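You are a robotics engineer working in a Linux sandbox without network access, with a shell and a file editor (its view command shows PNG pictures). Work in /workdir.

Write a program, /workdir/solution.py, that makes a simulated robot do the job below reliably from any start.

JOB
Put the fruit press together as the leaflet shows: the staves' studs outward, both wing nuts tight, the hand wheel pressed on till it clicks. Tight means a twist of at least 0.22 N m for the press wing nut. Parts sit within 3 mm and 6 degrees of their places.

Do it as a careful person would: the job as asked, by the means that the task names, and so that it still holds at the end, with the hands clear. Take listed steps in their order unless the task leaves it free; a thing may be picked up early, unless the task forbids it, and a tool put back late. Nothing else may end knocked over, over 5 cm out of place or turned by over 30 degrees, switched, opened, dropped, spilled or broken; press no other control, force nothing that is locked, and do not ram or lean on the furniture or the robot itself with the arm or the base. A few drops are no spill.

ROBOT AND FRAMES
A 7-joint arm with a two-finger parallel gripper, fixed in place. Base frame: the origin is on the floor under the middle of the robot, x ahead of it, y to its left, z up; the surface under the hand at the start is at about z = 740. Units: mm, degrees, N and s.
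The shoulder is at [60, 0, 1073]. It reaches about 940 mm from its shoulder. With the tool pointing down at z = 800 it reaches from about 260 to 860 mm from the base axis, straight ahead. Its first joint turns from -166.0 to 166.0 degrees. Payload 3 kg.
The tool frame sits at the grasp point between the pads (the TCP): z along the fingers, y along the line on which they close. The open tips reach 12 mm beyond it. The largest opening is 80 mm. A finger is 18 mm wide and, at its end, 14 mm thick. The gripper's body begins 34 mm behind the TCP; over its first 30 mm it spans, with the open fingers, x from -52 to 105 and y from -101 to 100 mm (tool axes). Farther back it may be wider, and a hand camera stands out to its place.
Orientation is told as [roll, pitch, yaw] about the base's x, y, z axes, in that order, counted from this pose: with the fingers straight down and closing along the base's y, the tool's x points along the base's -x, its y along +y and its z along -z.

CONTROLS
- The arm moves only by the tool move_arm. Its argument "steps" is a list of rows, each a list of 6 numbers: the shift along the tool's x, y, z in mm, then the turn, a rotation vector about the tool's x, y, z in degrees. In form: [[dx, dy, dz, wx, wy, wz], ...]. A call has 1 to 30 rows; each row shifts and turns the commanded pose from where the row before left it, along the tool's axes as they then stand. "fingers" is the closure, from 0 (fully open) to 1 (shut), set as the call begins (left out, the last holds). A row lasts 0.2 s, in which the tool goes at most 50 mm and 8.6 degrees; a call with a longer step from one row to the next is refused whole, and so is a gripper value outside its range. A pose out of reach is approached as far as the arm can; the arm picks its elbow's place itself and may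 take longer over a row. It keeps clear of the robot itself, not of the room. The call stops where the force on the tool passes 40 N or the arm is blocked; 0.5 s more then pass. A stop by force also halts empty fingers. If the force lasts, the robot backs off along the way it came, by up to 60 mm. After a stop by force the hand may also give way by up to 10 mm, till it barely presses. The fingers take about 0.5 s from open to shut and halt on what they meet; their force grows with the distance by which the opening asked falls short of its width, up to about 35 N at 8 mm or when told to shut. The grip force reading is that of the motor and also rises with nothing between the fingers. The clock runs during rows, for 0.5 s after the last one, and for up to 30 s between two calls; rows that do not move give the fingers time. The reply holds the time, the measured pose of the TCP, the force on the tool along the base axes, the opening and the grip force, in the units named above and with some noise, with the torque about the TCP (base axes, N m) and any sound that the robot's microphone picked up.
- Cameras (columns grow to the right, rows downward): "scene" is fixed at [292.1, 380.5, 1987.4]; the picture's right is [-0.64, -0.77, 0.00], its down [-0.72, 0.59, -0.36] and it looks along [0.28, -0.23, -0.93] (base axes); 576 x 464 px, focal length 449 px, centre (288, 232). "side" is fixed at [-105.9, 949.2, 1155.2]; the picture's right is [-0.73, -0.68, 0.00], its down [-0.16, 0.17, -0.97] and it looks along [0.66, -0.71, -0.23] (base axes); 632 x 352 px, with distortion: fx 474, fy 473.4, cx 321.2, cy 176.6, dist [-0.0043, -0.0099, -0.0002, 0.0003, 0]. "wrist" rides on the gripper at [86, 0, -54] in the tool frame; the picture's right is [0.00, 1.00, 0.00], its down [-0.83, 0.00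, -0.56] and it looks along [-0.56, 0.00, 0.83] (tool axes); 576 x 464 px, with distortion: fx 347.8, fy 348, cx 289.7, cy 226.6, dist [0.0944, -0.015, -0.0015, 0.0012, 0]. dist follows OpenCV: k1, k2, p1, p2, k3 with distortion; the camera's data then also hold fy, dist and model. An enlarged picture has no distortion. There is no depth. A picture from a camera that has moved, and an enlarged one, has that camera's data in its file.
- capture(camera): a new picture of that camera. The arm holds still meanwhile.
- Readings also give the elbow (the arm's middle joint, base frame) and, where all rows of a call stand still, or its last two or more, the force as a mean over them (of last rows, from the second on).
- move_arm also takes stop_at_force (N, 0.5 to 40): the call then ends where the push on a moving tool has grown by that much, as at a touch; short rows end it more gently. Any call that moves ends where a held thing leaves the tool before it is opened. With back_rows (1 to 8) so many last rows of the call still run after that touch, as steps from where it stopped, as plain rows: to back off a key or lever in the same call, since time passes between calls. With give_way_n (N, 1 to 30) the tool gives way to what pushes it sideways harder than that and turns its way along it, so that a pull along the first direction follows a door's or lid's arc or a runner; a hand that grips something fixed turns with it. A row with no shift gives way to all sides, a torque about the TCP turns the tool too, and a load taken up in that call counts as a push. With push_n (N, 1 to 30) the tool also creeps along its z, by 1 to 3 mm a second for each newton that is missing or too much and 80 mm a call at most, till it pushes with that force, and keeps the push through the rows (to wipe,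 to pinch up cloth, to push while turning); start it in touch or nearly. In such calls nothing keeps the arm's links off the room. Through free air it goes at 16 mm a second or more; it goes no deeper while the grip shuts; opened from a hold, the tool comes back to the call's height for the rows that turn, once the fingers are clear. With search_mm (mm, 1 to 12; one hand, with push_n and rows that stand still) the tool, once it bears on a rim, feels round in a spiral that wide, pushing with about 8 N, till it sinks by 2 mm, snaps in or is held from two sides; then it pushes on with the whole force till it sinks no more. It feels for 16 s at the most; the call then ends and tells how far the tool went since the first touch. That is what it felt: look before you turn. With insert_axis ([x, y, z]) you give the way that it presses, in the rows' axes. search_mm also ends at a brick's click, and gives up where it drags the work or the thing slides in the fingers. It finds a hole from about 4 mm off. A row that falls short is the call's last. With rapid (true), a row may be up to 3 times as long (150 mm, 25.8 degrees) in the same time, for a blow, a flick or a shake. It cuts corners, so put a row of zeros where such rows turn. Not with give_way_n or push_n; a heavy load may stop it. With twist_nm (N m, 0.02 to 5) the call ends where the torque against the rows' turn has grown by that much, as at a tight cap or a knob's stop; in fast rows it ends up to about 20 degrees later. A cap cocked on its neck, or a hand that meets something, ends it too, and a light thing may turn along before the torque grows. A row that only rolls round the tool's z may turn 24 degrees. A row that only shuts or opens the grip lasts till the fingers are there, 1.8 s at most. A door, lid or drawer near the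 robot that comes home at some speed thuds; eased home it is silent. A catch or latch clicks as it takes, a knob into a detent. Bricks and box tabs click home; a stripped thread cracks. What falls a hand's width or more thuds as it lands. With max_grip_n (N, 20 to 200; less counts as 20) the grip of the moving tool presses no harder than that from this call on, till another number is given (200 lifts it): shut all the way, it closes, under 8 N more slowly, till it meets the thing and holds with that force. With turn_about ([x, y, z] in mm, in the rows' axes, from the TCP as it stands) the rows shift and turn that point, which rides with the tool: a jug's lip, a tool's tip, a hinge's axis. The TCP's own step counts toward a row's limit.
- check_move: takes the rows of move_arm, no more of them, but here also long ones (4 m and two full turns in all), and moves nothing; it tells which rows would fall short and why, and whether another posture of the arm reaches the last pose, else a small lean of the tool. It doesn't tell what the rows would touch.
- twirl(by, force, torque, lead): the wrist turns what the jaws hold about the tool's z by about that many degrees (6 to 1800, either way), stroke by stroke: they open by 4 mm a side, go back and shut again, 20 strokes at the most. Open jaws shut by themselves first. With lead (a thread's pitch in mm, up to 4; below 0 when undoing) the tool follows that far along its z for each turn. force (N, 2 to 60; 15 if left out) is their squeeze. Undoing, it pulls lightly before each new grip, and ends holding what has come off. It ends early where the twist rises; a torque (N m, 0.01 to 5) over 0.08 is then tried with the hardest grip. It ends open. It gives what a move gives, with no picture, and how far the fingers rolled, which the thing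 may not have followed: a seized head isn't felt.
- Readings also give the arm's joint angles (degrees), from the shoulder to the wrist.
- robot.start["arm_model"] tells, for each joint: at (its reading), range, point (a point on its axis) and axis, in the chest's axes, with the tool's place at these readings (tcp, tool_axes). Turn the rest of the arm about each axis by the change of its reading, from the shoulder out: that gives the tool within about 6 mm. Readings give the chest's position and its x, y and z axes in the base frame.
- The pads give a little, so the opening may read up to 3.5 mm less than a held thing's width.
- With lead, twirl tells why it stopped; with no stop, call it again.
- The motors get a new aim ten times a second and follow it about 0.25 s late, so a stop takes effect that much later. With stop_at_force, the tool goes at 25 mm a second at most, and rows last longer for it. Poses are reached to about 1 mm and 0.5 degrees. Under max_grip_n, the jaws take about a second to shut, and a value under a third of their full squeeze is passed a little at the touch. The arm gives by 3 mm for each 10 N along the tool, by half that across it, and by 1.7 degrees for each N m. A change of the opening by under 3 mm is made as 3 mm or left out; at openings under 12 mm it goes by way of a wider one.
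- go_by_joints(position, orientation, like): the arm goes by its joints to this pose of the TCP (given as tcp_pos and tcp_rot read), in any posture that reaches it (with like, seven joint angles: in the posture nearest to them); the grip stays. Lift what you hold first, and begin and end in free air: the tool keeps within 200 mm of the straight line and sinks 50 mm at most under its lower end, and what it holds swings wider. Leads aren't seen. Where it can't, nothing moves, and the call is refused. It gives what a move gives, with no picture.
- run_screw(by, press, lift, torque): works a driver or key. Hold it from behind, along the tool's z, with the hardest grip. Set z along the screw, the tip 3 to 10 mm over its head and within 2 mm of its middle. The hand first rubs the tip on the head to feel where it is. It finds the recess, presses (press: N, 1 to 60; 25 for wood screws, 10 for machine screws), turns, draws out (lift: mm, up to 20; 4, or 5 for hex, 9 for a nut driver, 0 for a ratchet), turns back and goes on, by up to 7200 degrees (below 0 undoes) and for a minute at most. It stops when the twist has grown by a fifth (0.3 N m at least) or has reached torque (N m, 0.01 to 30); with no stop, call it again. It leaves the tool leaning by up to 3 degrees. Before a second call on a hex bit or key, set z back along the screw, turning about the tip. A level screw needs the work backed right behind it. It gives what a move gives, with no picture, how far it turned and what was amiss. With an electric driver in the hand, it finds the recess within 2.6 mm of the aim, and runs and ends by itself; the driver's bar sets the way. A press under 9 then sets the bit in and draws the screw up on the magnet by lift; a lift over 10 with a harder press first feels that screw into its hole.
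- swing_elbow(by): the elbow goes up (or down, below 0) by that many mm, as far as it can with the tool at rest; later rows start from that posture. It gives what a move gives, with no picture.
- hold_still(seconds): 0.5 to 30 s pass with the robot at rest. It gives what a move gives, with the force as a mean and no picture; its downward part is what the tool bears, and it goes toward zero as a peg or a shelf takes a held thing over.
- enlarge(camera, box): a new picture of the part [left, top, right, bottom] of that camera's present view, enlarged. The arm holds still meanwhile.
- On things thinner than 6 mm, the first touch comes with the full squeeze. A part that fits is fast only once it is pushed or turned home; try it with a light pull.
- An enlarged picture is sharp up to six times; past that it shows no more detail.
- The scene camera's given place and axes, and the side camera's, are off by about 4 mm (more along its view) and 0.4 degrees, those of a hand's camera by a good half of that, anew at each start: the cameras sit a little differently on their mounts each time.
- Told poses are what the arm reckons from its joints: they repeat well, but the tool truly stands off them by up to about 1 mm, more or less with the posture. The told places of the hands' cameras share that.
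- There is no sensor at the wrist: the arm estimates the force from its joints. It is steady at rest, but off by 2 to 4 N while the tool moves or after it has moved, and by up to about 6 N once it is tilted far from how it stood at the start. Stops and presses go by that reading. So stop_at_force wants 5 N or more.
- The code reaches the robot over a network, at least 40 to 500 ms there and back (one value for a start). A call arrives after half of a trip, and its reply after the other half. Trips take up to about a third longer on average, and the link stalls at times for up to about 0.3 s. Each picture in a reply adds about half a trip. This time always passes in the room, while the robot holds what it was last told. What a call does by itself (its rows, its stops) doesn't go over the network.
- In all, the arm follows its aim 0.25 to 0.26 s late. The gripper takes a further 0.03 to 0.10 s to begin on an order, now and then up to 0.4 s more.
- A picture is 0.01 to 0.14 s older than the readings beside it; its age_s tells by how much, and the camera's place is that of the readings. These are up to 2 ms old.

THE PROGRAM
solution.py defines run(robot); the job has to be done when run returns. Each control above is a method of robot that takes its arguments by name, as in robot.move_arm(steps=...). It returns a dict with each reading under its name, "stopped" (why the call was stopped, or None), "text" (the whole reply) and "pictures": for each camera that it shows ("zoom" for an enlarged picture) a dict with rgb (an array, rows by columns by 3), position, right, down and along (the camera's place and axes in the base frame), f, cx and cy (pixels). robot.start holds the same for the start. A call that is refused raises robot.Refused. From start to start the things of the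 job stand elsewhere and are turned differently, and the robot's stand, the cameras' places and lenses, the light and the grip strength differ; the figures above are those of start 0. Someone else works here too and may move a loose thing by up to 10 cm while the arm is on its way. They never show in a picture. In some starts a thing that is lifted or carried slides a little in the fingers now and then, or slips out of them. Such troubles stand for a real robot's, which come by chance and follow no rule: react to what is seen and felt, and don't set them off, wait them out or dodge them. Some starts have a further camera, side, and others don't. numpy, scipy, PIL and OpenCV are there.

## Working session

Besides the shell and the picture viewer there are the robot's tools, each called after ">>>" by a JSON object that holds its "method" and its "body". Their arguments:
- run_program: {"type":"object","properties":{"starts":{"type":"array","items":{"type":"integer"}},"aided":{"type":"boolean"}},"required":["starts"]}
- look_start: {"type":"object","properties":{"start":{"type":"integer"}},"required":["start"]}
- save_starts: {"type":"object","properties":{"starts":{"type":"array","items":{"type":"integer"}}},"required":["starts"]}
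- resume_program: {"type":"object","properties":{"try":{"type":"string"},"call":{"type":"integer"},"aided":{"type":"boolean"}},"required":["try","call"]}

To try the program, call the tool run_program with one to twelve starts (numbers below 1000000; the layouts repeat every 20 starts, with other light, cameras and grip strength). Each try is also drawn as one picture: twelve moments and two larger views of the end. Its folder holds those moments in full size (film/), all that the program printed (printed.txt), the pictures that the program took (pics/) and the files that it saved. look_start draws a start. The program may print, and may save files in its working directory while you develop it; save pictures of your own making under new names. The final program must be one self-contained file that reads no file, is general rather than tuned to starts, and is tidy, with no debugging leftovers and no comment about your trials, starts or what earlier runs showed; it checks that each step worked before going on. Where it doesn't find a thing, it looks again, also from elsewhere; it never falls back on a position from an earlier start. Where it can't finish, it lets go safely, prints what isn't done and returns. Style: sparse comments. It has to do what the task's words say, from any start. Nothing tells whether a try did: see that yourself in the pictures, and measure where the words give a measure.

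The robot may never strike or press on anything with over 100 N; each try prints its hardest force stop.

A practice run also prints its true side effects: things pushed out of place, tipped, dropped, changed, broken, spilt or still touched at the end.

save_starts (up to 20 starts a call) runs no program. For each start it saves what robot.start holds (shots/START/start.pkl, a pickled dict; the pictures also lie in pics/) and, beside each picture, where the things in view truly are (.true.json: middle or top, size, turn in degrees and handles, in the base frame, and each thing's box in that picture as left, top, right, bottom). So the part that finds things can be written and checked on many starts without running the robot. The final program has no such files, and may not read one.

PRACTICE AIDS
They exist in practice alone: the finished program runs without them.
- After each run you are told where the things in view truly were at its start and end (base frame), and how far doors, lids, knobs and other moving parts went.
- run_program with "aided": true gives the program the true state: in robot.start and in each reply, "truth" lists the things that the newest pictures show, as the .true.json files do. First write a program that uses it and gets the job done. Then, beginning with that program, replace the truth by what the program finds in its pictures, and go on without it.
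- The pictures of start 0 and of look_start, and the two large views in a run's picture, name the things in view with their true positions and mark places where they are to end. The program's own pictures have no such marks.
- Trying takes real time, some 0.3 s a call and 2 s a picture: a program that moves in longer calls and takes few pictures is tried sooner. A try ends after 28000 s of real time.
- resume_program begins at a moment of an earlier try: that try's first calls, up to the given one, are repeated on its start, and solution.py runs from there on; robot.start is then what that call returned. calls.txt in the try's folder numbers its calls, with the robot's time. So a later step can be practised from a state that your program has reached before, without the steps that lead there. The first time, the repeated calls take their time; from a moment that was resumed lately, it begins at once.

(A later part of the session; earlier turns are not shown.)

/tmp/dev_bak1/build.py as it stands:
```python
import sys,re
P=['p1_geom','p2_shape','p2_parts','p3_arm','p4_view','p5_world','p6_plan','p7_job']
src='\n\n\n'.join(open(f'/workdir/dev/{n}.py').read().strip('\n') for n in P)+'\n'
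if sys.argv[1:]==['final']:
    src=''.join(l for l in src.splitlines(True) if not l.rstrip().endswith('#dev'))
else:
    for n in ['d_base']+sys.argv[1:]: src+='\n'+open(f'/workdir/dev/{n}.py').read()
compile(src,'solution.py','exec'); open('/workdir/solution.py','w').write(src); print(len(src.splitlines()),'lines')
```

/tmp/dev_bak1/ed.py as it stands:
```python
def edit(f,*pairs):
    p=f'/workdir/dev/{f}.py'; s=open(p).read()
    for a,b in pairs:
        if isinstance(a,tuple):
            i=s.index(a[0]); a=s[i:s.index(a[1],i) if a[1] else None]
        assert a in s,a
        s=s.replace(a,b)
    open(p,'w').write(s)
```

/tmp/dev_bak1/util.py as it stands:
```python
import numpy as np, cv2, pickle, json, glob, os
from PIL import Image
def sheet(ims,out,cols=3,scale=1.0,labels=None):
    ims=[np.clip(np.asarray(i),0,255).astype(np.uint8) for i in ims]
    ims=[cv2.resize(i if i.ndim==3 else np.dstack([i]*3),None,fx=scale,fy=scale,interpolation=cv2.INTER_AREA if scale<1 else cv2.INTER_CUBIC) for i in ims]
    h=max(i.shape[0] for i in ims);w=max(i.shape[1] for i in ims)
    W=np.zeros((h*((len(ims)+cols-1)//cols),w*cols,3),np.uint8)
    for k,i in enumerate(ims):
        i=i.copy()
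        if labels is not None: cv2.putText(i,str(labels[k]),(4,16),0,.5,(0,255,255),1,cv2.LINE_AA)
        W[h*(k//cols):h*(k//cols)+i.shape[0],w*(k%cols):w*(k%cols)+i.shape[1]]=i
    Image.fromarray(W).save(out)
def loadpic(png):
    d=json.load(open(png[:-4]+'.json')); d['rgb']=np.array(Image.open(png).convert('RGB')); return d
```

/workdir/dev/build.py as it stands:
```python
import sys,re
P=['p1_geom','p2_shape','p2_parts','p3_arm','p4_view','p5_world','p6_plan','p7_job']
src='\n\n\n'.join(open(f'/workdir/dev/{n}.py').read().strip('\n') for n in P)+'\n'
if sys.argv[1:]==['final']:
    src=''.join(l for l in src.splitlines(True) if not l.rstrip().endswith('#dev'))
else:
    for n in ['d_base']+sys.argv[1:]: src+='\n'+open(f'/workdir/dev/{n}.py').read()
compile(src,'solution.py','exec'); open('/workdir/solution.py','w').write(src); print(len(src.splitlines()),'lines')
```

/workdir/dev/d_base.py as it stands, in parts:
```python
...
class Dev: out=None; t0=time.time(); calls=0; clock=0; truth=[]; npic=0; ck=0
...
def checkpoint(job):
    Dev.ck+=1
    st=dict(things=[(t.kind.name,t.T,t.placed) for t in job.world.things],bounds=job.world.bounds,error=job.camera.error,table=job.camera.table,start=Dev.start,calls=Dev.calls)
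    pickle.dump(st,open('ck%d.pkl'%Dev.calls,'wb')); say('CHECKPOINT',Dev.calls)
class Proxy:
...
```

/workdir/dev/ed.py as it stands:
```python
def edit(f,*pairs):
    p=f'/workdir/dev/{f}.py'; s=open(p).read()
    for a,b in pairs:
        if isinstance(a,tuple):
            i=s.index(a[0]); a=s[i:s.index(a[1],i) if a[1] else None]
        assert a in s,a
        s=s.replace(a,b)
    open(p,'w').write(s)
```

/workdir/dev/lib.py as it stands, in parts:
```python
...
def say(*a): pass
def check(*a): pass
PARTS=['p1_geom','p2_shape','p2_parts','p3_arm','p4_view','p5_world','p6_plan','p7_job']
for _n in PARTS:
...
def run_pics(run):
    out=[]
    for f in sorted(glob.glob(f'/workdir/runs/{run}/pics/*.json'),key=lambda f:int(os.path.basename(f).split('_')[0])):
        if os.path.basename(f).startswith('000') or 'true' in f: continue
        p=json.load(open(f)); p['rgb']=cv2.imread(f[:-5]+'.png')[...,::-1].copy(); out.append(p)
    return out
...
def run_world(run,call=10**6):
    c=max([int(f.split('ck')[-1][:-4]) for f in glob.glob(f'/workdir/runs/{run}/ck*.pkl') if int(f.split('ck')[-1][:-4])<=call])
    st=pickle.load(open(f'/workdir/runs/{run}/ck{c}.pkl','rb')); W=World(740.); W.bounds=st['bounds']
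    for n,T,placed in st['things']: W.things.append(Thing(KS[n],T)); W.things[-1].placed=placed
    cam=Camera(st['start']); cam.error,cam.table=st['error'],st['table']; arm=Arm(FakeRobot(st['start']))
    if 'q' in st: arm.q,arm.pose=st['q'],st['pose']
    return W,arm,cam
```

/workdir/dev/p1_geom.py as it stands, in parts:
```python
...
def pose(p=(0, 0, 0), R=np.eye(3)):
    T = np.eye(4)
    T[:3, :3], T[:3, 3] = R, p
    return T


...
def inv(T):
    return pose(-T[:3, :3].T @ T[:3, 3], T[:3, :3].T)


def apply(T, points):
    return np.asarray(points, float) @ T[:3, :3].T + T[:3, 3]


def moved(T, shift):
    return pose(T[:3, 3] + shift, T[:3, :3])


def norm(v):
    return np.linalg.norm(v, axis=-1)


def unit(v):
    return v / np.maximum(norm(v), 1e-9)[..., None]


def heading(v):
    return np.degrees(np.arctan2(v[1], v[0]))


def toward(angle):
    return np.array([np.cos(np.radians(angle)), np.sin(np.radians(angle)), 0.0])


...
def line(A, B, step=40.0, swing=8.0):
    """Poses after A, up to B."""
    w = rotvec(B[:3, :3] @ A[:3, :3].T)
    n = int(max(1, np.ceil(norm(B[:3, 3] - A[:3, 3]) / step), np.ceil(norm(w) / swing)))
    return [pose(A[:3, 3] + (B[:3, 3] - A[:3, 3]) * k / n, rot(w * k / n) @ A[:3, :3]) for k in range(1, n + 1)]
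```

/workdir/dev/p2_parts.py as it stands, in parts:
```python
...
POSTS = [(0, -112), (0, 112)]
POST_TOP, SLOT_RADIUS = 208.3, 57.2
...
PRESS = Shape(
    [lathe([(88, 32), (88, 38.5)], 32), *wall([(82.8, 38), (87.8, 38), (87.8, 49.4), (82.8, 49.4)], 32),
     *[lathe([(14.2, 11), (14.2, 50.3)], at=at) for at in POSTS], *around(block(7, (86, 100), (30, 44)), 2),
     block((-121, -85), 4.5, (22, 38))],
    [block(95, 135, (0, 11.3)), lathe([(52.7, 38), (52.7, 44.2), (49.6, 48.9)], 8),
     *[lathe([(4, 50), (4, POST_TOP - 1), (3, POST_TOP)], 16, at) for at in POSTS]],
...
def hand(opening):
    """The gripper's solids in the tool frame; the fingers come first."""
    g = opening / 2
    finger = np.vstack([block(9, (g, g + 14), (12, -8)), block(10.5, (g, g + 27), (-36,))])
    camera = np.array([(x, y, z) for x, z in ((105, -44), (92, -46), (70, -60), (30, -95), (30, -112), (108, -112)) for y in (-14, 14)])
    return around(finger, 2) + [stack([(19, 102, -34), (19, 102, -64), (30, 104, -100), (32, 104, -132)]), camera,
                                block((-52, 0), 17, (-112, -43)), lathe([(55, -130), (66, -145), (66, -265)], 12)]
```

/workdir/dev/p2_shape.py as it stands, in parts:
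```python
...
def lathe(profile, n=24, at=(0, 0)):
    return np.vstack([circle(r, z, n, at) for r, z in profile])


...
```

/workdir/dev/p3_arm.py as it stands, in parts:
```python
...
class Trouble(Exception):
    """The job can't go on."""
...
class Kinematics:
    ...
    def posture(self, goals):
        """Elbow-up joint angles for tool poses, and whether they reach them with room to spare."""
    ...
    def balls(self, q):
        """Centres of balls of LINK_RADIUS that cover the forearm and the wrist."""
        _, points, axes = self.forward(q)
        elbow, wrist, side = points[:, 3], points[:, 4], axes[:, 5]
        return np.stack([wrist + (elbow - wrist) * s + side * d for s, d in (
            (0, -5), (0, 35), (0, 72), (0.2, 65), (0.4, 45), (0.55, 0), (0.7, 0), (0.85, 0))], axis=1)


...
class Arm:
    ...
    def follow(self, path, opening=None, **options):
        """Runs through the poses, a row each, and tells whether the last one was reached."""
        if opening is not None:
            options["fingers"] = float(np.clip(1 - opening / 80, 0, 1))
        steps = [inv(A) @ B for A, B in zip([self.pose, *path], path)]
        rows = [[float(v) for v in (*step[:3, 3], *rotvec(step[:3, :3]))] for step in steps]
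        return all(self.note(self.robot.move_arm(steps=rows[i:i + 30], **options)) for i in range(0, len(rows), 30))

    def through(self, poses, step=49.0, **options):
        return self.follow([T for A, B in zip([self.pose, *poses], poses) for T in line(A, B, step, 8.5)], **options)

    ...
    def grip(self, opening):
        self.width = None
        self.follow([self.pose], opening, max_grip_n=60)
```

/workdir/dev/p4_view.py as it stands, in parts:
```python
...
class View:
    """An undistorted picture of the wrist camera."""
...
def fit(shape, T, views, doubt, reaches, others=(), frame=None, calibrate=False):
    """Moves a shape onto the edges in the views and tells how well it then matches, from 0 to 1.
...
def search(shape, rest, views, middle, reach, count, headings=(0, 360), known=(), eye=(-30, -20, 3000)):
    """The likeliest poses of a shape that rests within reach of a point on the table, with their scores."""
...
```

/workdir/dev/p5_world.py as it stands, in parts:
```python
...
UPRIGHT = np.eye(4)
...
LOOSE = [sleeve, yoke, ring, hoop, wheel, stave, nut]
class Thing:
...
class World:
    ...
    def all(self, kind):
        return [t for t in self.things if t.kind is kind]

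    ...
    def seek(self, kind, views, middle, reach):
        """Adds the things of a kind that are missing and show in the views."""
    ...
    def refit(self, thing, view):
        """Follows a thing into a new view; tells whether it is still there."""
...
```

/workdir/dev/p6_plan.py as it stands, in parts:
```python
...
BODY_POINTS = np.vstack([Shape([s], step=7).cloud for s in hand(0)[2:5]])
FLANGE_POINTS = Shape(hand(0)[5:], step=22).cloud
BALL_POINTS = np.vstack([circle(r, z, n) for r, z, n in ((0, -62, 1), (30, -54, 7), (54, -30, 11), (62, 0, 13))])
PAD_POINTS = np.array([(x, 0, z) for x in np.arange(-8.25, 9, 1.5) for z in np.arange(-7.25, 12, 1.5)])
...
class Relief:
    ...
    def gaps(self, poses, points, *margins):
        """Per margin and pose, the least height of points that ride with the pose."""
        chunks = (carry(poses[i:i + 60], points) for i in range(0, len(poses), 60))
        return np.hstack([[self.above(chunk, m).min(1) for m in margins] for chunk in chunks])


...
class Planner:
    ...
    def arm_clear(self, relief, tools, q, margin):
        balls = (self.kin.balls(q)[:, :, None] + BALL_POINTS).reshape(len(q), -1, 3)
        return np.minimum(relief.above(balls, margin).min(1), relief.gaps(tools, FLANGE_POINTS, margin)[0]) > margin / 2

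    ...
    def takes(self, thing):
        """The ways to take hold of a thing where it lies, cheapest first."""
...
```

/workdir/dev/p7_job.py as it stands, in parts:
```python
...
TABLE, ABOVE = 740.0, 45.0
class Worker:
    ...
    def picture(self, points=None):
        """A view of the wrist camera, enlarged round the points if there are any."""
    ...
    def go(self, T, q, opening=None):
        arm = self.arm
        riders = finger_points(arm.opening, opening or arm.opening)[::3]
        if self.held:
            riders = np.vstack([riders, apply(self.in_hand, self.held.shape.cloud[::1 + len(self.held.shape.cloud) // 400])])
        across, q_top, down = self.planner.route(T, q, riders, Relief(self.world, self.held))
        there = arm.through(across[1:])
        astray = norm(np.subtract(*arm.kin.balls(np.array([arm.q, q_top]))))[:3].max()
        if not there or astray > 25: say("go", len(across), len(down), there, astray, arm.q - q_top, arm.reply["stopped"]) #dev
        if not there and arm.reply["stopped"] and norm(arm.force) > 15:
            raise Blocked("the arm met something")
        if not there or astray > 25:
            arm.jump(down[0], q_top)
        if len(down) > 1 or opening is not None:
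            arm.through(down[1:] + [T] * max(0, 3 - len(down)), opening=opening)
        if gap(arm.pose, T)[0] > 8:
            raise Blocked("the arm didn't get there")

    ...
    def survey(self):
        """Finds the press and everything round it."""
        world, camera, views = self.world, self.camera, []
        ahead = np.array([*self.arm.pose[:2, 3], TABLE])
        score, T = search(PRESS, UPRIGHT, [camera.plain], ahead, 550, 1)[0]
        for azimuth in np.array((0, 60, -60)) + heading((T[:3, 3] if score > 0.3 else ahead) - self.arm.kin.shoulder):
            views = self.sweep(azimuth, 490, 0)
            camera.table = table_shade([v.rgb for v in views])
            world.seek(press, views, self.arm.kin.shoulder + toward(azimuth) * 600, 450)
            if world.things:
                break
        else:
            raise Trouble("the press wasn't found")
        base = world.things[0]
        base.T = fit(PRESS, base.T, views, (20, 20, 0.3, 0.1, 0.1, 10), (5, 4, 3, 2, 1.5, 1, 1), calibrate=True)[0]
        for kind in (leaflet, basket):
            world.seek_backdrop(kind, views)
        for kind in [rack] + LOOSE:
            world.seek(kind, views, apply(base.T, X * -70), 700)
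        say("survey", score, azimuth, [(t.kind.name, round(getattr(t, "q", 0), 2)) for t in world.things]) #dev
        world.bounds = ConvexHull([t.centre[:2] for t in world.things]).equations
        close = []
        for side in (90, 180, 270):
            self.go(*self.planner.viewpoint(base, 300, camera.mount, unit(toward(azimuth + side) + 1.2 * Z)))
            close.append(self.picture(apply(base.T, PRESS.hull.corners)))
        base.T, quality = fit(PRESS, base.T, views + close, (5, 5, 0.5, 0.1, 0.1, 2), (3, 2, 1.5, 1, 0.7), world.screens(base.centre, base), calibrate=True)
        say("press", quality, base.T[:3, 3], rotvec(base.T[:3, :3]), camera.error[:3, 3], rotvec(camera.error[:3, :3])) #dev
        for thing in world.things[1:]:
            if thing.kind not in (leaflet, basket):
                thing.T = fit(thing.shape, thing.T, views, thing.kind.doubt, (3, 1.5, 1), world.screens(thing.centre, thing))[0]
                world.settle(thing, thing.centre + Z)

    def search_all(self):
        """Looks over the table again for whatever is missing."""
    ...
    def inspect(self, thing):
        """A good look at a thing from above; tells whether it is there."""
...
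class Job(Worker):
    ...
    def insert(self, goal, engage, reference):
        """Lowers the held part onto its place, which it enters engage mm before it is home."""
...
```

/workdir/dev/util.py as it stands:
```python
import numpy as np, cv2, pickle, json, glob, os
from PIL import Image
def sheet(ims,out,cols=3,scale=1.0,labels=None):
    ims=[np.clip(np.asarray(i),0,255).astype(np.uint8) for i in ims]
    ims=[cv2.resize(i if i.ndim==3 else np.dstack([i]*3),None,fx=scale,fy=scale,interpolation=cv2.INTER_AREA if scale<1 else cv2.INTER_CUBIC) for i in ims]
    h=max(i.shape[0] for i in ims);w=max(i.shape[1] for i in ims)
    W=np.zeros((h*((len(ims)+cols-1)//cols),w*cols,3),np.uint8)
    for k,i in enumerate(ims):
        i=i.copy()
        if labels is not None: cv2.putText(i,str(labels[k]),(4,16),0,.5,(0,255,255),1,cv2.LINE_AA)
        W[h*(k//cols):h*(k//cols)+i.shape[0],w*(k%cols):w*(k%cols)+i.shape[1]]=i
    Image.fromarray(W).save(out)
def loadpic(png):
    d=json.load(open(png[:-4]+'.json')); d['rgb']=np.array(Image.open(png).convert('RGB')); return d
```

```bash
cd /workdir; cat > /tmp/t.py <<'E'
import sys; sys.path.insert(0,'/workdir/dev')
from lib import *
W,A,cam=run_world('022_start0',159); P=run_pics('022_start0')
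base=W.all(press)[0].T; print(base[:3,3],[apply(base,(*p,POST_TOP)) for p in POSTS])
for i in (42,43,44,45):
    v=View(cam,80,P[i-1]); print(i,v.tool[:3,3],v.tool[:3,2],v.tool[:3,0])
print(open('/workdir/runs/022_start0/calls.txt').read().splitlines()[156:162])
for x in np.array([[1,0,0],[-1,0,0]]):
    z=unit(np.array([-.5,-.5,-.7])); y=unit(np.cross(z,Z))*x[0]; T=pose((526,-157,790),np.column_stack([np.cross(y,z),y,z]))
    q,ok=A.kin.posture([T]); print(q,ok)
    b=A.kin.balls(q)[0]; print(b)
    post=apply(base,(*POSTS[0],POST_TOP)); print('ball dist',norm(b-post)-62, 'flange',apply(inv(T),post))
E
python3 /tmp/t.py; sed -n 112,122p runs/022_start0/log.txt | tr -s ' ' | cut -c1-200
```

```text
[689.62  99.39 740.02] [array([689.87, -12.56, 948.34]), array([689.94, 211.44, 948.29])]
42 [ 529.45 -119.54  896.11] [ 0.4  -0.4  -0.83] [ 0.59 -0.58  0.56]
43 [ 545.66 -158.71  801.37] [-0.05 -0.05 -1.  ] [-0.69 -0.72  0.07]
44 [ 553.48 -130.15  891.55] [-0.4  -0.4  -0.82] [-0.58 -0.58  0.57]
45 [ 533.94 -147.87  804.85] [-0.4  -0.41 -0.82] [-0.56 -0.6   0.57]
['157 280.1 s enlarge', '158 283.6 s move_arm', '159 285.9 s move_arm', '160 288.8 s move_arm', '161 291.4 s move_arm', '162 294.3 s move_arm']
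[[ -7.12  34.66  -0.4  115.92 -37.73  66.31 -25.3 ]] [ True]
[[ 565.98  -70.18  993.7 ]
 [ 548.92  -36.1   981.55]
 [ 533.14   -4.58  970.31]
 [ 484.49   -3.59 1031.23]
 [ 441.4   -13.68 1096.1 ]
 [ 421.88  -46.8  1153.86]
 [ 383.15  -41.58 1197.96]
 [ 344.43  -36.36 1242.05]]
ball dist [ 81.96  84.71  96.47 159.66 227.09 277.46 334.52 392.05] flange [ -40.85  -13.74 -266.33]
[[  -7.11   34.66   -0.4   115.93  -37.73   66.3  -205.3 ]] [False]
[[ 565.95  -70.14  993.7 ]
 [ 548.88  -36.07  981.55]
 [ 533.09   -4.55  970.32]
 [ 484.46   -3.56 1031.24]
 [ 441.37  -13.65 1096.11]
 [ 421.85  -46.77 1153.88]
 [ 383.13  -41.56 1197.97]
 [ 344.41  -36.34 1242.07]]
ball dist [ 81.98  84.75  96.52 159.7  227.13 277.49 334.55 392.08] flange [  40.85   13.74 -266.33]
276 c154 p44 refit stave 0.80 [-0.1 -0.3 -0.8] 0.37
276 c154 p44 orient [0.8 0.7 0.6 0.6]
276 c154 p44 truth stave err [-1.2 -1.7 1. ] tilt 84.6/86 yaw -0.5
276 c154 p44 MOVE stave [ 525.8 -157.7 747. ] cost 6.4 w 36 G [ 0. -9.5 64.5] [ 0. 0.8 -0.6] z [-0.4 -0.4 -0.8] -> [ 534. -156.1 740. ] [0. 0. 1.]
280 c157 p45 refit stave 0.82 [ 0.1 0.1 -1.4] 1.68
280 c157 p45 orient [0.8 0.7 0.7 0.5]
280 c157 p45 truth stave err [-1. -1.5 -0.4] tilt 86.2/86 yaw -0.5
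280 c157 p45 replan
280 c157 p45 truth stave err [-1. -1.5 -0.4] tilt 86.2/86 yaw -0.5
280 c157 p45 MOVE stave [ 526. -157.5 745.6] cost 7.5 w 36 G [ 0. -9.1 89.9] [ 0. 0.6 -0.8] z [-0.5 -0.5 -0.7] -> [ 534. -156.1 740. ] [0. 0. 1.]
286 c159 p45 TEXT move_arm the wrist leant on something, up to 40 N / hardest press of base, trunk or arm so far: 39 N / stops so far: 1 / stopped in row 3: the arm was blocked (hand on something outs
```

```bash
cd /workdir; cat > /tmp/e.py <<'E'
import sys; sys.path.insert(0,'/workdir/dev')
from ed import edit
edit('p2_parts',('lathe([(55, -130), (66, -145), (66, -265)], 12)','lathe([(55, -130), (66, -145), (66, -270), (48, -297)], 12)'))
edit('p6_plan',('step=22).cloud','step=12).cloud'),
 ('((0, -62, 1), (30, -54, 7), (54, -30, 11), (62, 0, 13))','((0, -62, 1), (18, -59, 6), (34, -52, 12), (48, -39, 16), (58, -22, 20), (62, 0, 22))'),
 ('relief.gaps(tools, FLANGE_POINTS, margin)[0]) > margin / 2','relief.gaps(tools, FLANGE_POINTS, margin)[0]) > 0.75 * margin'))
edit('p7_job',
 (('''            world.seek(press, views''','''        for kind in (leaflet, basket):'''),
 '''            score, T = search(PRESS, UPRIGHT, views, self.arm.kin.shoulder * (1, 1, 0) + toward(azimuth) * 600 + Z * TABLE, 450, 1)[0]
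            if score > 0.45:
                break
        else:
            raise Trouble("the press wasn't found")
        base = Thing(press, fit(PRESS, T, views, (20, 20, 0.05, 0.05, 0.05, 10), (9, 7, 5, 4, 3, 2, 1.5, 1, 1), calibrate=True)[0])
        world.things.append(base)
'''),
 ('(5, 5, 0.5, 0.1, 0.1, 2)','(5, 5, 0.05, 0.05, 0.05, 2)'),
 ('''            arm.through(down[1:] + [T] * max(0, 3 - len(down)), opening=opening)
''','''            path = [P for A, B in zip([arm.pose, *down[1:]], down[1:] or [T]) for P in line(A, B, 20 if B[2, 3] < T[2, 3] + 40 else 49)]
            arm.follow(path + [T] * max(0, 2 - len(path)), opening)
'''))
edit('d_base',("start=Dev.start,calls=Dev.calls)","start=Dev.start,calls=Dev.calls,q=job.arm.q,pose=job.arm.pose)"))
E
python3 /tmp/e.py; cat > dev/d_e.py <<'E'
def main(robot):
    job=Job(Proxy(robot)); job.survey(); job.search_all(); W=job.world; out=[]
    checkpoint(job)
    say('counts',{k.name:len(W.all(k)) for k in LOOSE})
    for t in W.things: check(t)
    def dump(thing,tag):
        v=thing.views[-1]; c=[t for t in Dev.truth if t['name'].endswith('stave')]
        out.append(dict(tag=tag,id=W.things.index(thing),T=thing.T,view={k:x for k,x in v.__dict__.items() if k not in('camera','fingers')},opening=job.arm.opening,truth=min(c,key=lambda t:norm(t['centre']-thing.centre)) if c else None,npic=Dev.npic))
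    for thing in sorted([t for t in W.things if t.kind in LOOSE],key=lambda t:heading(t.centre)):
        try:
            if not job.inspect(thing): continue
            check(thing)
            if thing.kind is stave:
                dump(thing,'inspect'); moves=job.planner.takes(thing)
                if moves:
                    job.go(moved(moves[0].tool,Z*ABOVE),moves[0].q,moves[0].grip.opening)
                    if W.refit(thing,job.picture(apply(thing.T,thing.shape.hull.corners))): dump(thing,'take'); check(thing)
        except Blocked as e: say('BLOCKED',thing.kind.name,e)
    checkpoint(job)
    pickle.dump(out,open('orient.pkl','wb'))
E
python3 dev/build.py d_e; python3 -c "
import sys; sys.path.insert(0,'/workdir/dev')
from lib import *
print(len(FLANGE_POINTS),len(BODY_POINTS),len(BALL_POINTS))"
```

```text
1684 lines
708 2140 77
```

>>> {"method": "run_program", "body": {"starts": [1,3,4,6,7,12,15,17,2,5], "aided": true}}

```text
start 1: the program ran to its end; ended at 133 s after 73 calls; force stops 0; side effects: none; picture: runs/025_start1/film.png
truly, at the start (base frame, mm): stave ring middle [625.0, -227.0, 751.0], turned -90.0 degrees; basket stave middle [606.0, 326.0, 798.0], turned -83.0 degrees; basket stave middle [688.0, 166.0, 755.0], turned 138.0 degrees; basket stave middle [744.0, 395.0, 750.0], turned 73.0 degrees; basket stave middle [407.0, 138.0, 746.0], turned 7.0 degrees; basket stave middle [414.0, 319.0, 746.0], turned -135.0 degrees; basket stave middle [566.0, 472.0, 746.0], turned 49.0 degrees; basket stave middle [586.0, 437.0, 759.0], turned 113.0 degrees; basket stave middle [807.0, 70.0, 746.0], turned -2.0 degrees; basket hoop middle [800.0, -248.0, 749.0], turned 2.0 degrees; press yoke middle [825.0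, 270.0, 789.0], turned -90.0 degrees; post sleeve middle [715.0, 335.0, 810.0], turned -90.0 degrees; post sleeve middle [715.0, 235.0, 810.0], turned -90.0 degrees; press wing nut middle [393.0, -150.0, 749.0], turned -168.0 degrees; press wing nut middle [483.0, -408.0, 749.0], turned -115.0 degrees; hand wheel middle [685.0, -434.0, 755.0], turned 9.0 degrees
truly, at the end (base frame, mm): stave ring middle [625.0, -227.0, 751.0], turned -90.0 degrees; basket stave middle [606.0, 326.0, 798.0], turned -83.0 degrees; basket stave middle [688.0, 166.0, 755.0], turned 138.0 degrees; basket stave middle [744.0, 395.0, 750.0], turned 73.0 degrees; basket stave middle [407.0, 138.0, 746.0], turned 7.0 degrees; basket stave middle [414.0, 319.0, 746.0], turned -135.0 degrees; basket stave middle [566.0, 472.0, 746.0], turned 49.0 degrees; basket stave middle [586.0, 437.0, 759.0], turned 113.0 degrees; basket stave middle [807.0, 70.0, 746.0], turned -2.0 degrees; basket hoop middle [800.0, -248.0, 749.0], turned 2.0 degrees; press yoke middle [825.0, 270.0, 789.0], turned -90.0 degrees; post sleeve middle [715.0, 335.0, 810.0], turned -90.0 degrees; post sleeve middle [715.0, 235.0, 810.0], turned -90.0 degrees; press wing nut middle [393.0, -150.0, 749.0], turned -168.0 degrees; press wing nut middle [483.0, -408.0, 749.0], turned -115.0 degrees; hand wheel middle [685.0, -434.0, 755.0], turned 9.0 degrees

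start 3: the program ran to its end; ended at 143 s after 80 calls; force stops 0; side effects: none; picture: runs/025_start3/film.png
truly, at the start (base frame, mm): stave ring middle [518.0, -154.0, 751.0], turned -159.0 degrees; basket stave middle [633.0, 531.0, 748.0], turned 106.0 degrees; basket stave middle [506.0, 236.0, 746.0], turned 51.0 degrees; basket stave middle [497.0, 113.0, 746.0], turned 0.0 degrees; basket stave middle [388.0, 236.0, 746.0], turned 65.0 degrees; basket stave middle [366.0, 434.0, 746.0], turned 19.0 degrees; basket stave middle [732.0, 268.0, 754.0], turned 32.0 degrees; basket stave middle [824.0, 155.0, 746.0], turned 26.0 degrees; basket stave middle [523.0, 479.0, 747.0], turned 5.0 degrees; basket hoop middle [779.0, -180.0, 749.0], turned -24.0 degrees; press yoke middle [825.0, 370.0, 789.0], turned -90.0 degrees; post sleeve middle [715.0, 435.0, 810.0], turned -90.0 degrees; post sleeve middle [715.0, 335.0, 810.0], turned -90.0 degrees; press wing nut middle [643.0, -354.0, 749.0], turned -83.0 degrees; press wing nut middle [510.0, -310.0, 749.0], turned 61.0 degrees; hand wheel middle [796.0, -406.0, 755.0], turned 60.0 degrees
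truly, at the end (base frame, mm): stave ring middle [518.0, -154.0, 751.0], turned -159.0 degrees; basket stave middle [633.0, 531.0, 748.0], turned 106.0 degrees; basket stave middle [506.0, 236.0, 746.0], turned 51.0 degrees; basket stave middle [497.0, 113.0, 746.0], turned 0.0 degrees; basket stave middle [388.0, 236.0, 746.0], turned 65.0 degrees; basket stave middle [366.0, 434.0, 746.0], turned 19.0 degrees; basket stave middle [732.0, 268.0, 754.0], turned 32.0 degrees; basket stave middle [824.0, 155.0, 746.0], turned 26.0 degrees; basket stave middle [523.0, 479.0, 747.0], turned 5.0 degrees; basket hoop middle [779.0, -180.0, 749.0], turned -24.0 degrees; press yoke middle [825.0, 370.0, 789.0], turned -90.0 degrees; post sleeve middle [715.0, 435.0, 810.0], turned -90.0 degrees; post sleeve middle [715.0, 335.0, 810.0], turned -90.0 degrees; press wing nut middle [643.0, -354.0, 749.0], turned -83.0 degrees; press wing nut middle [510.0, -310.0, 749.0], turned 61.0 degrees; hand wheel middle [796.0, -406.0, 755.0], turned 60.0 degrees

start 4: the program ran to its end; ended at 150 s after 73 calls; force stops 0; side effects: none; picture: runs/025_start4/film.png
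truly, at the start (base frame, mm): stave ring middle [507.0, -191.0, 751.0], turned -62.0 degrees; basket stave middle [722.0, 502.0, 752.0], turned -62.0 degrees; basket stave middle [561.0, 226.0, 750.0], turned 104.0 degrees; basket stave middle [645.0, 538.0, 747.0], turned -45.0 degrees; basket stave middle [806.0, 152.0, 751.0], turned 38.0 degrees; basket stave middle [621.0, 363.0, 798.0], turned 73.0 degrees; basket stave middle [541.0, 154.0, 746.0], turned 139.0 degrees; basket stave middle [487.0, 389.0, 746.0], turned -16.0 degrees; basket stave middle [857.0, 215.0, 746.0], turned 179.0 degrees; basket hoop middle [790.0, -161.0, 749.0], turned 0.0 degrees; press yoke middle [818.0, 424.0, 789.0], turned 89.0 degrees; post sleeve middle [715.0, 435.0, 810.0], turned -90.0 degrees; post sleeve middle [715.0, 335.0, 810.0], turned -90.0 degrees; press wing nut middle [661.0, -239.0, 749.0], turned 53.0 degrees; press wing nut middle [545.0, -42.0, 749.0], turned 51.0 degrees; hand wheel middle [732.0, -395.0, 755.0], turned 75.0 degrees
truly, at the end (base frame, mm): stave ring middle [507.0, -191.0, 751.0], turned -62.0 degrees; basket stave middle [722.0, 502.0, 752.0], turned -62.0 degrees; basket stave middle [561.0, 226.0, 750.0], turned 104.0 degrees; basket stave middle [645.0, 538.0, 747.0], turned -45.0 degrees; basket stave middle [806.0, 152.0, 751.0], turned 38.0 degrees; basket stave middle [621.0, 363.0, 798.0], turned 73.0 degrees; basket stave middle [541.0, 154.0, 746.0], turned 139.0 degrees; basket stave middle [487.0, 389.0, 746.0], turned -16.0 degrees; basket stave middle [857.0, 215.0, 746.0], turned 179.0 degrees; basket hoop middle [790.0, -161.0, 749.0], turned 0.0 degrees; press yoke middle [818.0, 424.0, 789.0], turned 89.0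 degrees; post sleeve middle [715.0, 435.0, 810.0], turned -90.0 degrees; post sleeve middle [715.0, 335.0, 810.0], turned -90.0 degrees; press wing nut middle [661.0, -239.0, 749.0], turned 53.0 degrees; press wing nut middle [545.0, -42.0, 749.0], turned 51.0 degrees; hand wheel middle [732.0, -395.0, 755.0], turned 75.0 degrees

start 6: the program ran to its end; ended at 140 s after 68 calls; force stops 0; side effects: none; picture: runs/025_start6/film.png
truly, at the start (base frame, mm): stave ring middle [439.0, 84.0, 751.0], turned -142.0 degrees; basket stave middle [545.0, 486.0, 752.0], turned -21.0 degrees; basket stave middle [611.0, 302.0, 798.0], turned -65.0 degrees; basket stave middle [821.0, 176.0, 746.0], turned -168.0 degrees; basket stave middle [487.0, 275.0, 746.0], turned -109.0 degrees; basket stave middle [711.0, 479.0, 754.0], turned 135.0 degrees; basket stave middle [887.0, 114.0, 746.0], turned -14.0 degrees; basket stave middle [810.0, 101.0, 751.0], turned -138.0 degrees; basket stave middle [731.0, 283.0, 750.0], turned 129.0 degrees; basket hoop middle [726.0, -136.0, 749.0], turned -83.0 degrees; press yoke middle [825.0, 370.0, 789.0], turned -90.0 degrees; post sleeve middle [715.0, 435.0, 810.0], turned -90.0 degrees; post sleeve middle [715.0, 335.0, 810.0], turned -90.0 degrees; press wing nut middle [442.0, -178.0, 749.0], turned 2.0 degrees; press wing nut middle [573.0, -141.0, 749.0], turned -88.0 degrees; hand wheel middle [722.0, -317.0, 755.0], turned 124.0 degrees
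truly, at the end (base frame, mm): stave ring middle [439.0, 84.0, 751.0], turned -142.0 degrees; basket stave middle [545.0, 486.0, 752.0], turned -21.0 degrees; basket stave middle [611.0, 302.0, 798.0], turned -65.0 degrees; basket stave middle [821.0, 176.0, 746.0], turned -168.0 degrees; basket stave middle [487.0, 275.0, 746.0], turned -109.0 degrees; basket stave middle [711.0, 479.0, 754.0], turned 135.0 degrees; basket stave middle [887.0, 114.0, 746.0], turned -14.0 degrees; basket stave middle [810.0, 101.0, 751.0], turned -138.0 degrees; basket stave middle [731.0, 283.0, 750.0], turned 129.0 degrees; basket hoop middle [726.0, -136.0, 749.0], turned -83.0 degrees; press yoke middle [825.0, 370.0, 789.0], turned -90.0 degrees; post sleeve middle [715.0, 435.0, 810.0], turned -90.0 degrees; post sleeve middle [715.0, 335.0, 810.0], turned -90.0 degrees; press wing nut middle [442.0, -178.0, 749.0], turned 2.0 degrees; press wing nut middle [573.0, -141.0, 749.0], turned -88.0 degrees; hand wheel middle [722.0, -317.0, 755.0], turned 124.0 degrees

start 7: the program ran to its end; ended at 133 s after 76 calls; force stops 0; side effects: none; picture: runs/025_start7/film.png
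truly, at the start (base frame, mm): stave ring middle [429.0, 23.0, 751.0], turned 143.0 degrees; basket stave middle [585.0, 545.0, 746.0], turned -94.0 degrees; basket stave middle [472.0, 289.0, 746.0], turned 5.0 degrees; basket stave middle [662.0, 315.0, 776.0], turned -84.0 degrees; basket stave middle [644.0, 250.0, 754.0], turned 99.0 degrees; basket stave middle [509.0, 422.0, 747.0], turned 76.0 degrees; basket stave middle [559.0, 310.0, 798.0], turned -150.0 degrees; basket stave middle [570.0, 236.0, 753.0], turned 26.0 degrees; basket stave middle [869.0, 57.0, 746.0], turned 40.0 degrees; basket hoop middle [742.0, -200.0, 749.0], turned -174.0 degrees; press yoke middle [812.0, 363.0, 789.0], turned -88.0 degrees; post sleeve middle [715.0, 435.0, 810.0], turned -90.0 degrees; post sleeve middle [716.0, 335.0, 810.0], turned -90.0 degrees; press wing nut middle [535.0, -155.0, 749.0], turned 39.0 degrees; press wing nut middle [424.0, -273.0, 749.0], turned -109.0 degrees; hand wheel middle [799.0, -415.0, 755.0], turned 17.0 degrees
truly, at the end (base frame, mm): stave ring middle [429.0, 23.0, 751.0], turned 143.0 degrees; basket stave middle [585.0, 545.0, 746.0], turned -94.0 degrees; basket stave middle [472.0, 289.0, 746.0], turned 5.0 degrees; basket stave middle [662.0, 315.0, 776.0], turned -84.0 degrees; basket stave middle [644.0, 250.0, 754.0], turned 99.0 degrees; basket stave middle [509.0, 422.0, 747.0], turned 76.0 degrees; basket stave middle [559.0, 310.0, 798.0], turned -150.0 degrees; basket stave middle [570.0, 236.0, 753.0], turned 26.0 degrees; basket stave middle [869.0, 57.0, 746.0], turned 40.0 degrees; basket hoop middle [742.0, -200.0, 749.0], turned -174.0 degrees; press yoke middle [812.0, 363.0, 789.0], turned -88.0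 degrees; post sleeve middle [715.0, 435.0, 810.0], turned -90.0 degrees; post sleeve middle [716.0, 335.0, 810.0], turned -90.0 degrees; press wing nut middle [535.0, -155.0, 749.0], turned 39.0 degrees; press wing nut middle [424.0, -273.0, 749.0], turned -109.0 degrees; hand wheel middle [799.0, -415.0, 755.0], turned 17.0 degrees

start 12: the program ran to its end; ended at 153 s after 78 calls; force stops 0; side effects: none; picture: runs/025_start12/film.png
truly, at the start (base frame, mm): stave ring middle [464.0, 6.0, 751.0], turned -121.0 degrees; basket stave middle [553.0, 533.0, 754.0], turned -170.0 degrees; basket stave middle [528.0, 452.0, 749.0], turned -124.0 degrees; basket stave middle [515.0, 158.0, 746.0], turned -75.0 degrees; basket stave middle [429.0, 258.0, 746.0], turned 75.0 degrees; basket stave middle [510.0, 328.0, 747.0], turned 45.0 degrees; basket stave middle [508.0, 642.0, 746.0], turned -67.0 degrees; basket stave middle [579.0, 260.0, 750.0], turned 175.0 degrees; basket stave middle [824.0, 106.0, 750.0], turned -103.0 degrees; basket hoop middle [797.0, -126.0, 749.0], turned -4.0 degrees; press yoke middle [821.0, 444.0, 789.0], turned -89.0 degrees; post sleeve middle [715.0, 485.0, 810.0], turned -90.0 degrees; post sleeve middle [715.0, 385.0, 810.0], turned -90.0 degrees; press wing nut middle [429.0, -133.0, 749.0], turned 118.0 degrees; press wing nut middle [475.0, -200.0, 749.0], turned -65.0 degrees; hand wheel middle [641.0, -218.0, 755.0], turned 1.0 degrees
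truly, at the end (base frame, mm): stave ring middle [464.0, 6.0, 751.0], turned -121.0 degrees; basket stave middle [553.0, 533.0, 754.0], turned -170.0 degrees; basket stave middle [528.0, 452.0, 749.0], turned -124.0 degrees; basket stave middle [515.0, 158.0, 746.0], turned -75.0 degrees; basket stave middle [429.0, 258.0, 746.0], turned 75.0 degrees; basket stave middle [510.0, 328.0, 747.0], turned 45.0 degrees; basket stave middle [508.0, 642.0, 746.0], turned -67.0 degrees; basket stave middle [579.0, 260.0, 750.0], turned 175.0 degrees; basket stave middle [824.0, 106.0, 750.0], turned -103.0 degrees; basket hoop middle [797.0, -126.0, 749.0], turned -4.0 degrees; press yoke middle [821.0, 444.0, 789.0], turned -89.0 degrees; post sleeve middle [715.0, 485.0, 810.0], turned -90.0 degrees; post sleeve middle [715.0, 385.0, 810.0], turned -90.0 degrees; press wing nut middle [429.0, -133.0, 749.0], turned 118.0 degrees; press wing nut middle [475.0, -200.0, 749.0], turned -65.0 degrees; hand wheel middle [641.0, -218.0, 755.0], turned 1.0 degrees

start 15: the program ran to its end; ended at 142 s after 76 calls; force stops 0; side effects: none; picture: runs/025_start15/film.png
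truly, at the start (base frame, mm): stave ring middle [509.0, -107.0, 751.0], turned 23.0 degrees; basket stave middle [531.0, 388.0, 749.0], turned -169.0 degrees; basket stave middle [683.0, 498.0, 750.0], turned -162.0 degrees; basket stave middle [841.0, 184.0, 746.0], turned -33.0 degrees; basket stave middle [391.0, 389.0, 746.0], turned -78.0 degrees; basket stave middle [567.0, 200.0, 750.0], turned -152.0 degrees; basket stave middle [621.0, 543.0, 747.0], turned -24.0 degrees; basket stave middle [460.0, 523.0, 746.0], turned 150.0 degrees; basket stave middle [455.0, 197.0, 746.0], turned 152.0 degrees; basket hoop middle [750.0, -188.0, 749.0], turned 8.0 degrees; press yoke middle [819.0, 384.0, 789.0], turned -91.0 degrees; post sleeve middle [715.0, 435.0, 810.0], turned -90.0 degrees; post sleeve middle [715.0, 335.0, 810.0], turned -90.0 degrees; press wing nut middle [575.0, -242.0, 749.0], turned -18.0 degrees; press wing nut middle [630.0, -371.0, 749.0], turned 165.0 degrees; hand wheel middle [834.0, 5.0, 755.0], turned 74.0 degrees
truly, at the end (base frame, mm): stave ring middle [509.0, -107.0, 751.0], turned 23.0 degrees; basket stave middle [531.0, 388.0, 749.0], turned -169.0 degrees; basket stave middle [683.0, 498.0, 750.0], turned -162.0 degrees; basket stave middle [841.0, 184.0, 746.0], turned -33.0 degrees; basket stave middle [391.0, 389.0, 746.0], turned -78.0 degrees; basket stave middle [567.0, 200.0, 750.0], turned -152.0 degrees; basket stave middle [621.0, 543.0, 747.0], turned -24.0 degrees; basket stave middle [460.0, 523.0, 746.0], turned 150.0 degrees; basket stave middle [455.0, 197.0, 746.0], turned 152.0 degrees; basket hoop middle [750.0, -188.0, 749.0], turned 8.0 degrees; press yoke middle [819.0, 384.0, 789.0], turned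 -91.0 degrees; post sleeve middle [715.0, 435.0, 810.0], turned -90.0 degrees; post sleeve middle [715.0, 335.0, 810.0], turned -90.0 degrees; press wing nut middle [575.0, -242.0, 749.0], turned -18.0 degrees; press wing nut middle [630.0, -371.0, 749.0], turned 165.0 degrees; hand wheel middle [834.0, 5.0, 755.0], turned 74.0 degrees

start 17: the program ran to its end; ended at 146 s after 72 calls; force stops 0; side effects: none; picture: runs/025_start17/film.png
truly, at the start (base frame, mm): stave ring middle [464.0, 64.0, 751.0], turned -7.0 degrees; basket stave middle [792.0, 495.0, 746.0], turned -39.0 degrees; basket stave middle [443.0, 256.0, 752.0], turned -41.0 degrees; basket stave middle [469.0, 509.0, 746.0], turned -55.0 degrees; basket stave middle [614.0, 587.0, 746.0], turned 17.0 degrees; basket stave middle [518.0, 351.0, 747.0], turned 10.0 degrees; basket stave middle [509.0, 232.0, 746.0], turned 87.0 degrees; basket stave middle [721.0, 500.0, 752.0], turned -59.0 degrees; basket stave middle [842.0, 393.0, 746.0], turned -173.0 degrees; basket hoop middle [776.0, -163.0, 749.0], turned -5.0 degrees; press yoke middle [899.0, 190.0, 789.0], turned 127.0 degrees; post sleeve middle [715.0, 435.0, 810.0], turned -90.0 degrees; post sleeve middle [715.0, 335.0, 810.0], turned -90.0 degrees; press wing nut middle [422.0, -301.0, 749.0], turned -94.0 degrees; press wing nut middle [550.0, -316.0, 749.0], turned -61.0 degrees; hand wheel middle [724.0, -333.0, 755.0], turned 7.0 degrees
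truly, at the end (base frame, mm): stave ring middle [464.0, 64.0, 751.0], turned -7.0 degrees; basket stave middle [792.0, 495.0, 746.0], turned -39.0 degrees; basket stave middle [443.0, 256.0, 752.0], turned -41.0 degrees; basket stave middle [469.0, 509.0, 746.0], turned -55.0 degrees; basket stave middle [614.0, 587.0, 746.0], turned 17.0 degrees; basket stave middle [518.0, 351.0, 747.0], turned 10.0 degrees; basket stave middle [509.0, 232.0, 746.0], turned 87.0 degrees; basket stave middle [721.0, 500.0, 752.0], turned -59.0 degrees; basket stave middle [842.0, 393.0, 746.0], turned -173.0 degrees; basket hoop middle [776.0, -163.0, 749.0], turned -5.0 degrees; press yoke middle [899.0, 190.0, 789.0], turned 127.0 degrees; post sleeve middle [715.0, 435.0, 810.0], turned -90.0 degrees; post sleeve middle [715.0, 335.0, 810.0], turned -90.0 degrees; press wing nut middle [422.0, -301.0, 749.0], turned -94.0 degrees; press wing nut middle [550.0, -316.0, 749.0], turned -61.0 degrees; hand wheel middle [724.0, -333.0, 755.0], turned 7.0 degrees

start 2: the program ran to its end; ended at 136 s after 76 calls; force stops 0; side effects: none; picture: runs/025_start2/film.png
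truly, at the start (base frame, mm): stave ring middle [453.0, -140.0, 751.0], turned -15.0 degrees; basket stave middle [564.0, 488.0, 746.0], turned 52.0 degrees; basket stave middle [500.0, 342.0, 746.0], turned 85.0 degrees; basket stave middle [465.0, 223.0, 746.0], turned -92.0 degrees; basket stave middle [546.0, -6.0, 790.0], turned 170.0 degrees; basket stave middle [550.0, 199.0, 754.0], turned -6.0 degrees; basket stave middle [914.0, 124.0, 746.0], turned -154.0 degrees; basket stave middle [699.0, 189.0, 754.0], turned 26.0 degrees; basket stave middle [500.0, 93.0, 746.0], turned -68.0 degrees; basket hoop middle [750.0, -275.0, 749.0], turned -177.0 degrees; press yoke middle [812.0, 270.0, 789.0], turned -87.0 degrees; post sleeve middle [715.0, 335.0, 810.0], turned -90.0 degrees; post sleeve middle [715.0, 235.0, 810.0], turned -90.0 degrees; press wing nut middle [573.0, -360.0, 749.0], turned -138.0 degrees; press wing nut middle [475.0, -326.0, 749.0], turned 115.0 degrees; hand wheel middle [748.0, -464.0, 755.0], turned -1.0 degrees
truly, at the end (base frame, mm): stave ring middle [453.0, -140.0, 751.0], turned -15.0 degrees; basket stave middle [564.0, 488.0, 746.0], turned 52.0 degrees; basket stave middle [500.0, 342.0, 746.0], turned 85.0 degrees; basket stave middle [465.0, 223.0, 746.0], turned -92.0 degrees; basket stave middle [546.0, -6.0, 790.0], turned 170.0 degrees; basket stave middle [550.0, 199.0, 754.0], turned -6.0 degrees; basket stave middle [914.0, 124.0, 746.0], turned -154.0 degrees; basket stave middle [699.0, 189.0, 754.0], turned 26.0 degrees; basket stave middle [500.0, 93.0, 746.0], turned -68.0 degrees; basket hoop middle [750.0, -275.0, 749.0], turned -177.0 degrees; press yoke middle [812.0, 270.0, 789.0], turned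 -87.0 degrees; post sleeve middle [715.0, 335.0, 810.0], turned -90.0 degrees; post sleeve middle [715.0, 235.0, 810.0], turned -90.0 degrees; press wing nut middle [573.0, -360.0, 749.0], turned -138.0 degrees; press wing nut middle [475.0, -326.0, 749.0], turned 115.0 degrees; hand wheel middle [748.0, -464.0, 755.0], turned -1.0 degrees

start 5: the program ran to its end; ended at 142 s after 70 calls; force stops 0; side effects: none; picture: runs/025_start5/film.png
truly, at the start (base frame, mm): stave ring middle [396.0, -82.0, 751.0], turned 81.0 degrees; basket stave middle [733.0, 363.0, 748.0], turned 10.0 degrees; basket stave middle [425.0, 120.0, 746.0], turned 59.0 degrees; basket stave middle [854.0, 91.0, 746.0], turned 14.0 degrees; basket stave middle [555.0, 194.0, 747.0], turned -7.0 degrees; basket stave middle [507.0, 472.0, 756.0], turned 118.0 degrees; basket stave middle [628.0, 211.0, 761.0], turned 175.0 degrees; basket stave middle [706.0, 523.0, 750.0], turned 163.0 degrees; basket stave middle [542.0, 544.0, 749.0], turned 158.0 degrees; basket hoop middle [778.0, -134.0, 749.0], turned -90.0 degrees; press yoke middle [825.0, 370.0, 789.0], turned -90.0 degrees; post sleeve middle [690.0, 461.0, 810.0], turned -92.0 degrees; post sleeve middle [687.0, 361.0, 810.0], turned -92.0 degrees; press wing nut middle [535.0, -301.0, 749.0], turned -73.0 degrees; press wing nut middle [535.0, 20.0, 749.0], turned 54.0 degrees; hand wheel middle [754.0, -412.0, 755.0], turned 168.0 degrees
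truly, at the end (base frame, mm): stave ring middle [396.0, -82.0, 751.0], turned 81.0 degrees; basket stave middle [733.0, 363.0, 748.0], turned 10.0 degrees; basket stave middle [425.0, 120.0, 746.0], turned 59.0 degrees; basket stave middle [854.0, 91.0, 746.0], turned 14.0 degrees; basket stave middle [555.0, 194.0, 747.0], turned -7.0 degrees; basket stave middle [507.0, 472.0, 756.0], turned 118.0 degrees; basket stave middle [628.0, 211.0, 761.0], turned 175.0 degrees; basket stave middle [706.0, 523.0, 750.0], turned 163.0 degrees; basket stave middle [542.0, 544.0, 749.0], turned 158.0 degrees; basket hoop middle [778.0, -134.0, 749.0], turned -90.0 degrees; press yoke middle [825.0, 370.0, 789.0], turned -90.0 degrees; post sleeve middle [690.0, 461.0, 810.0], turned -92.0 degrees; post sleeve middle [687.0, 361.0, 810.0], turned -92.0 degrees; press wing nut middle [535.0, -301.0, 749.0], turned -73.0 degrees; press wing nut middle [535.0, 20.0, 749.0], turned 54.0 degrees; hand wheel middle [754.0, -412.0, 755.0], turned 168.0 degrees
```

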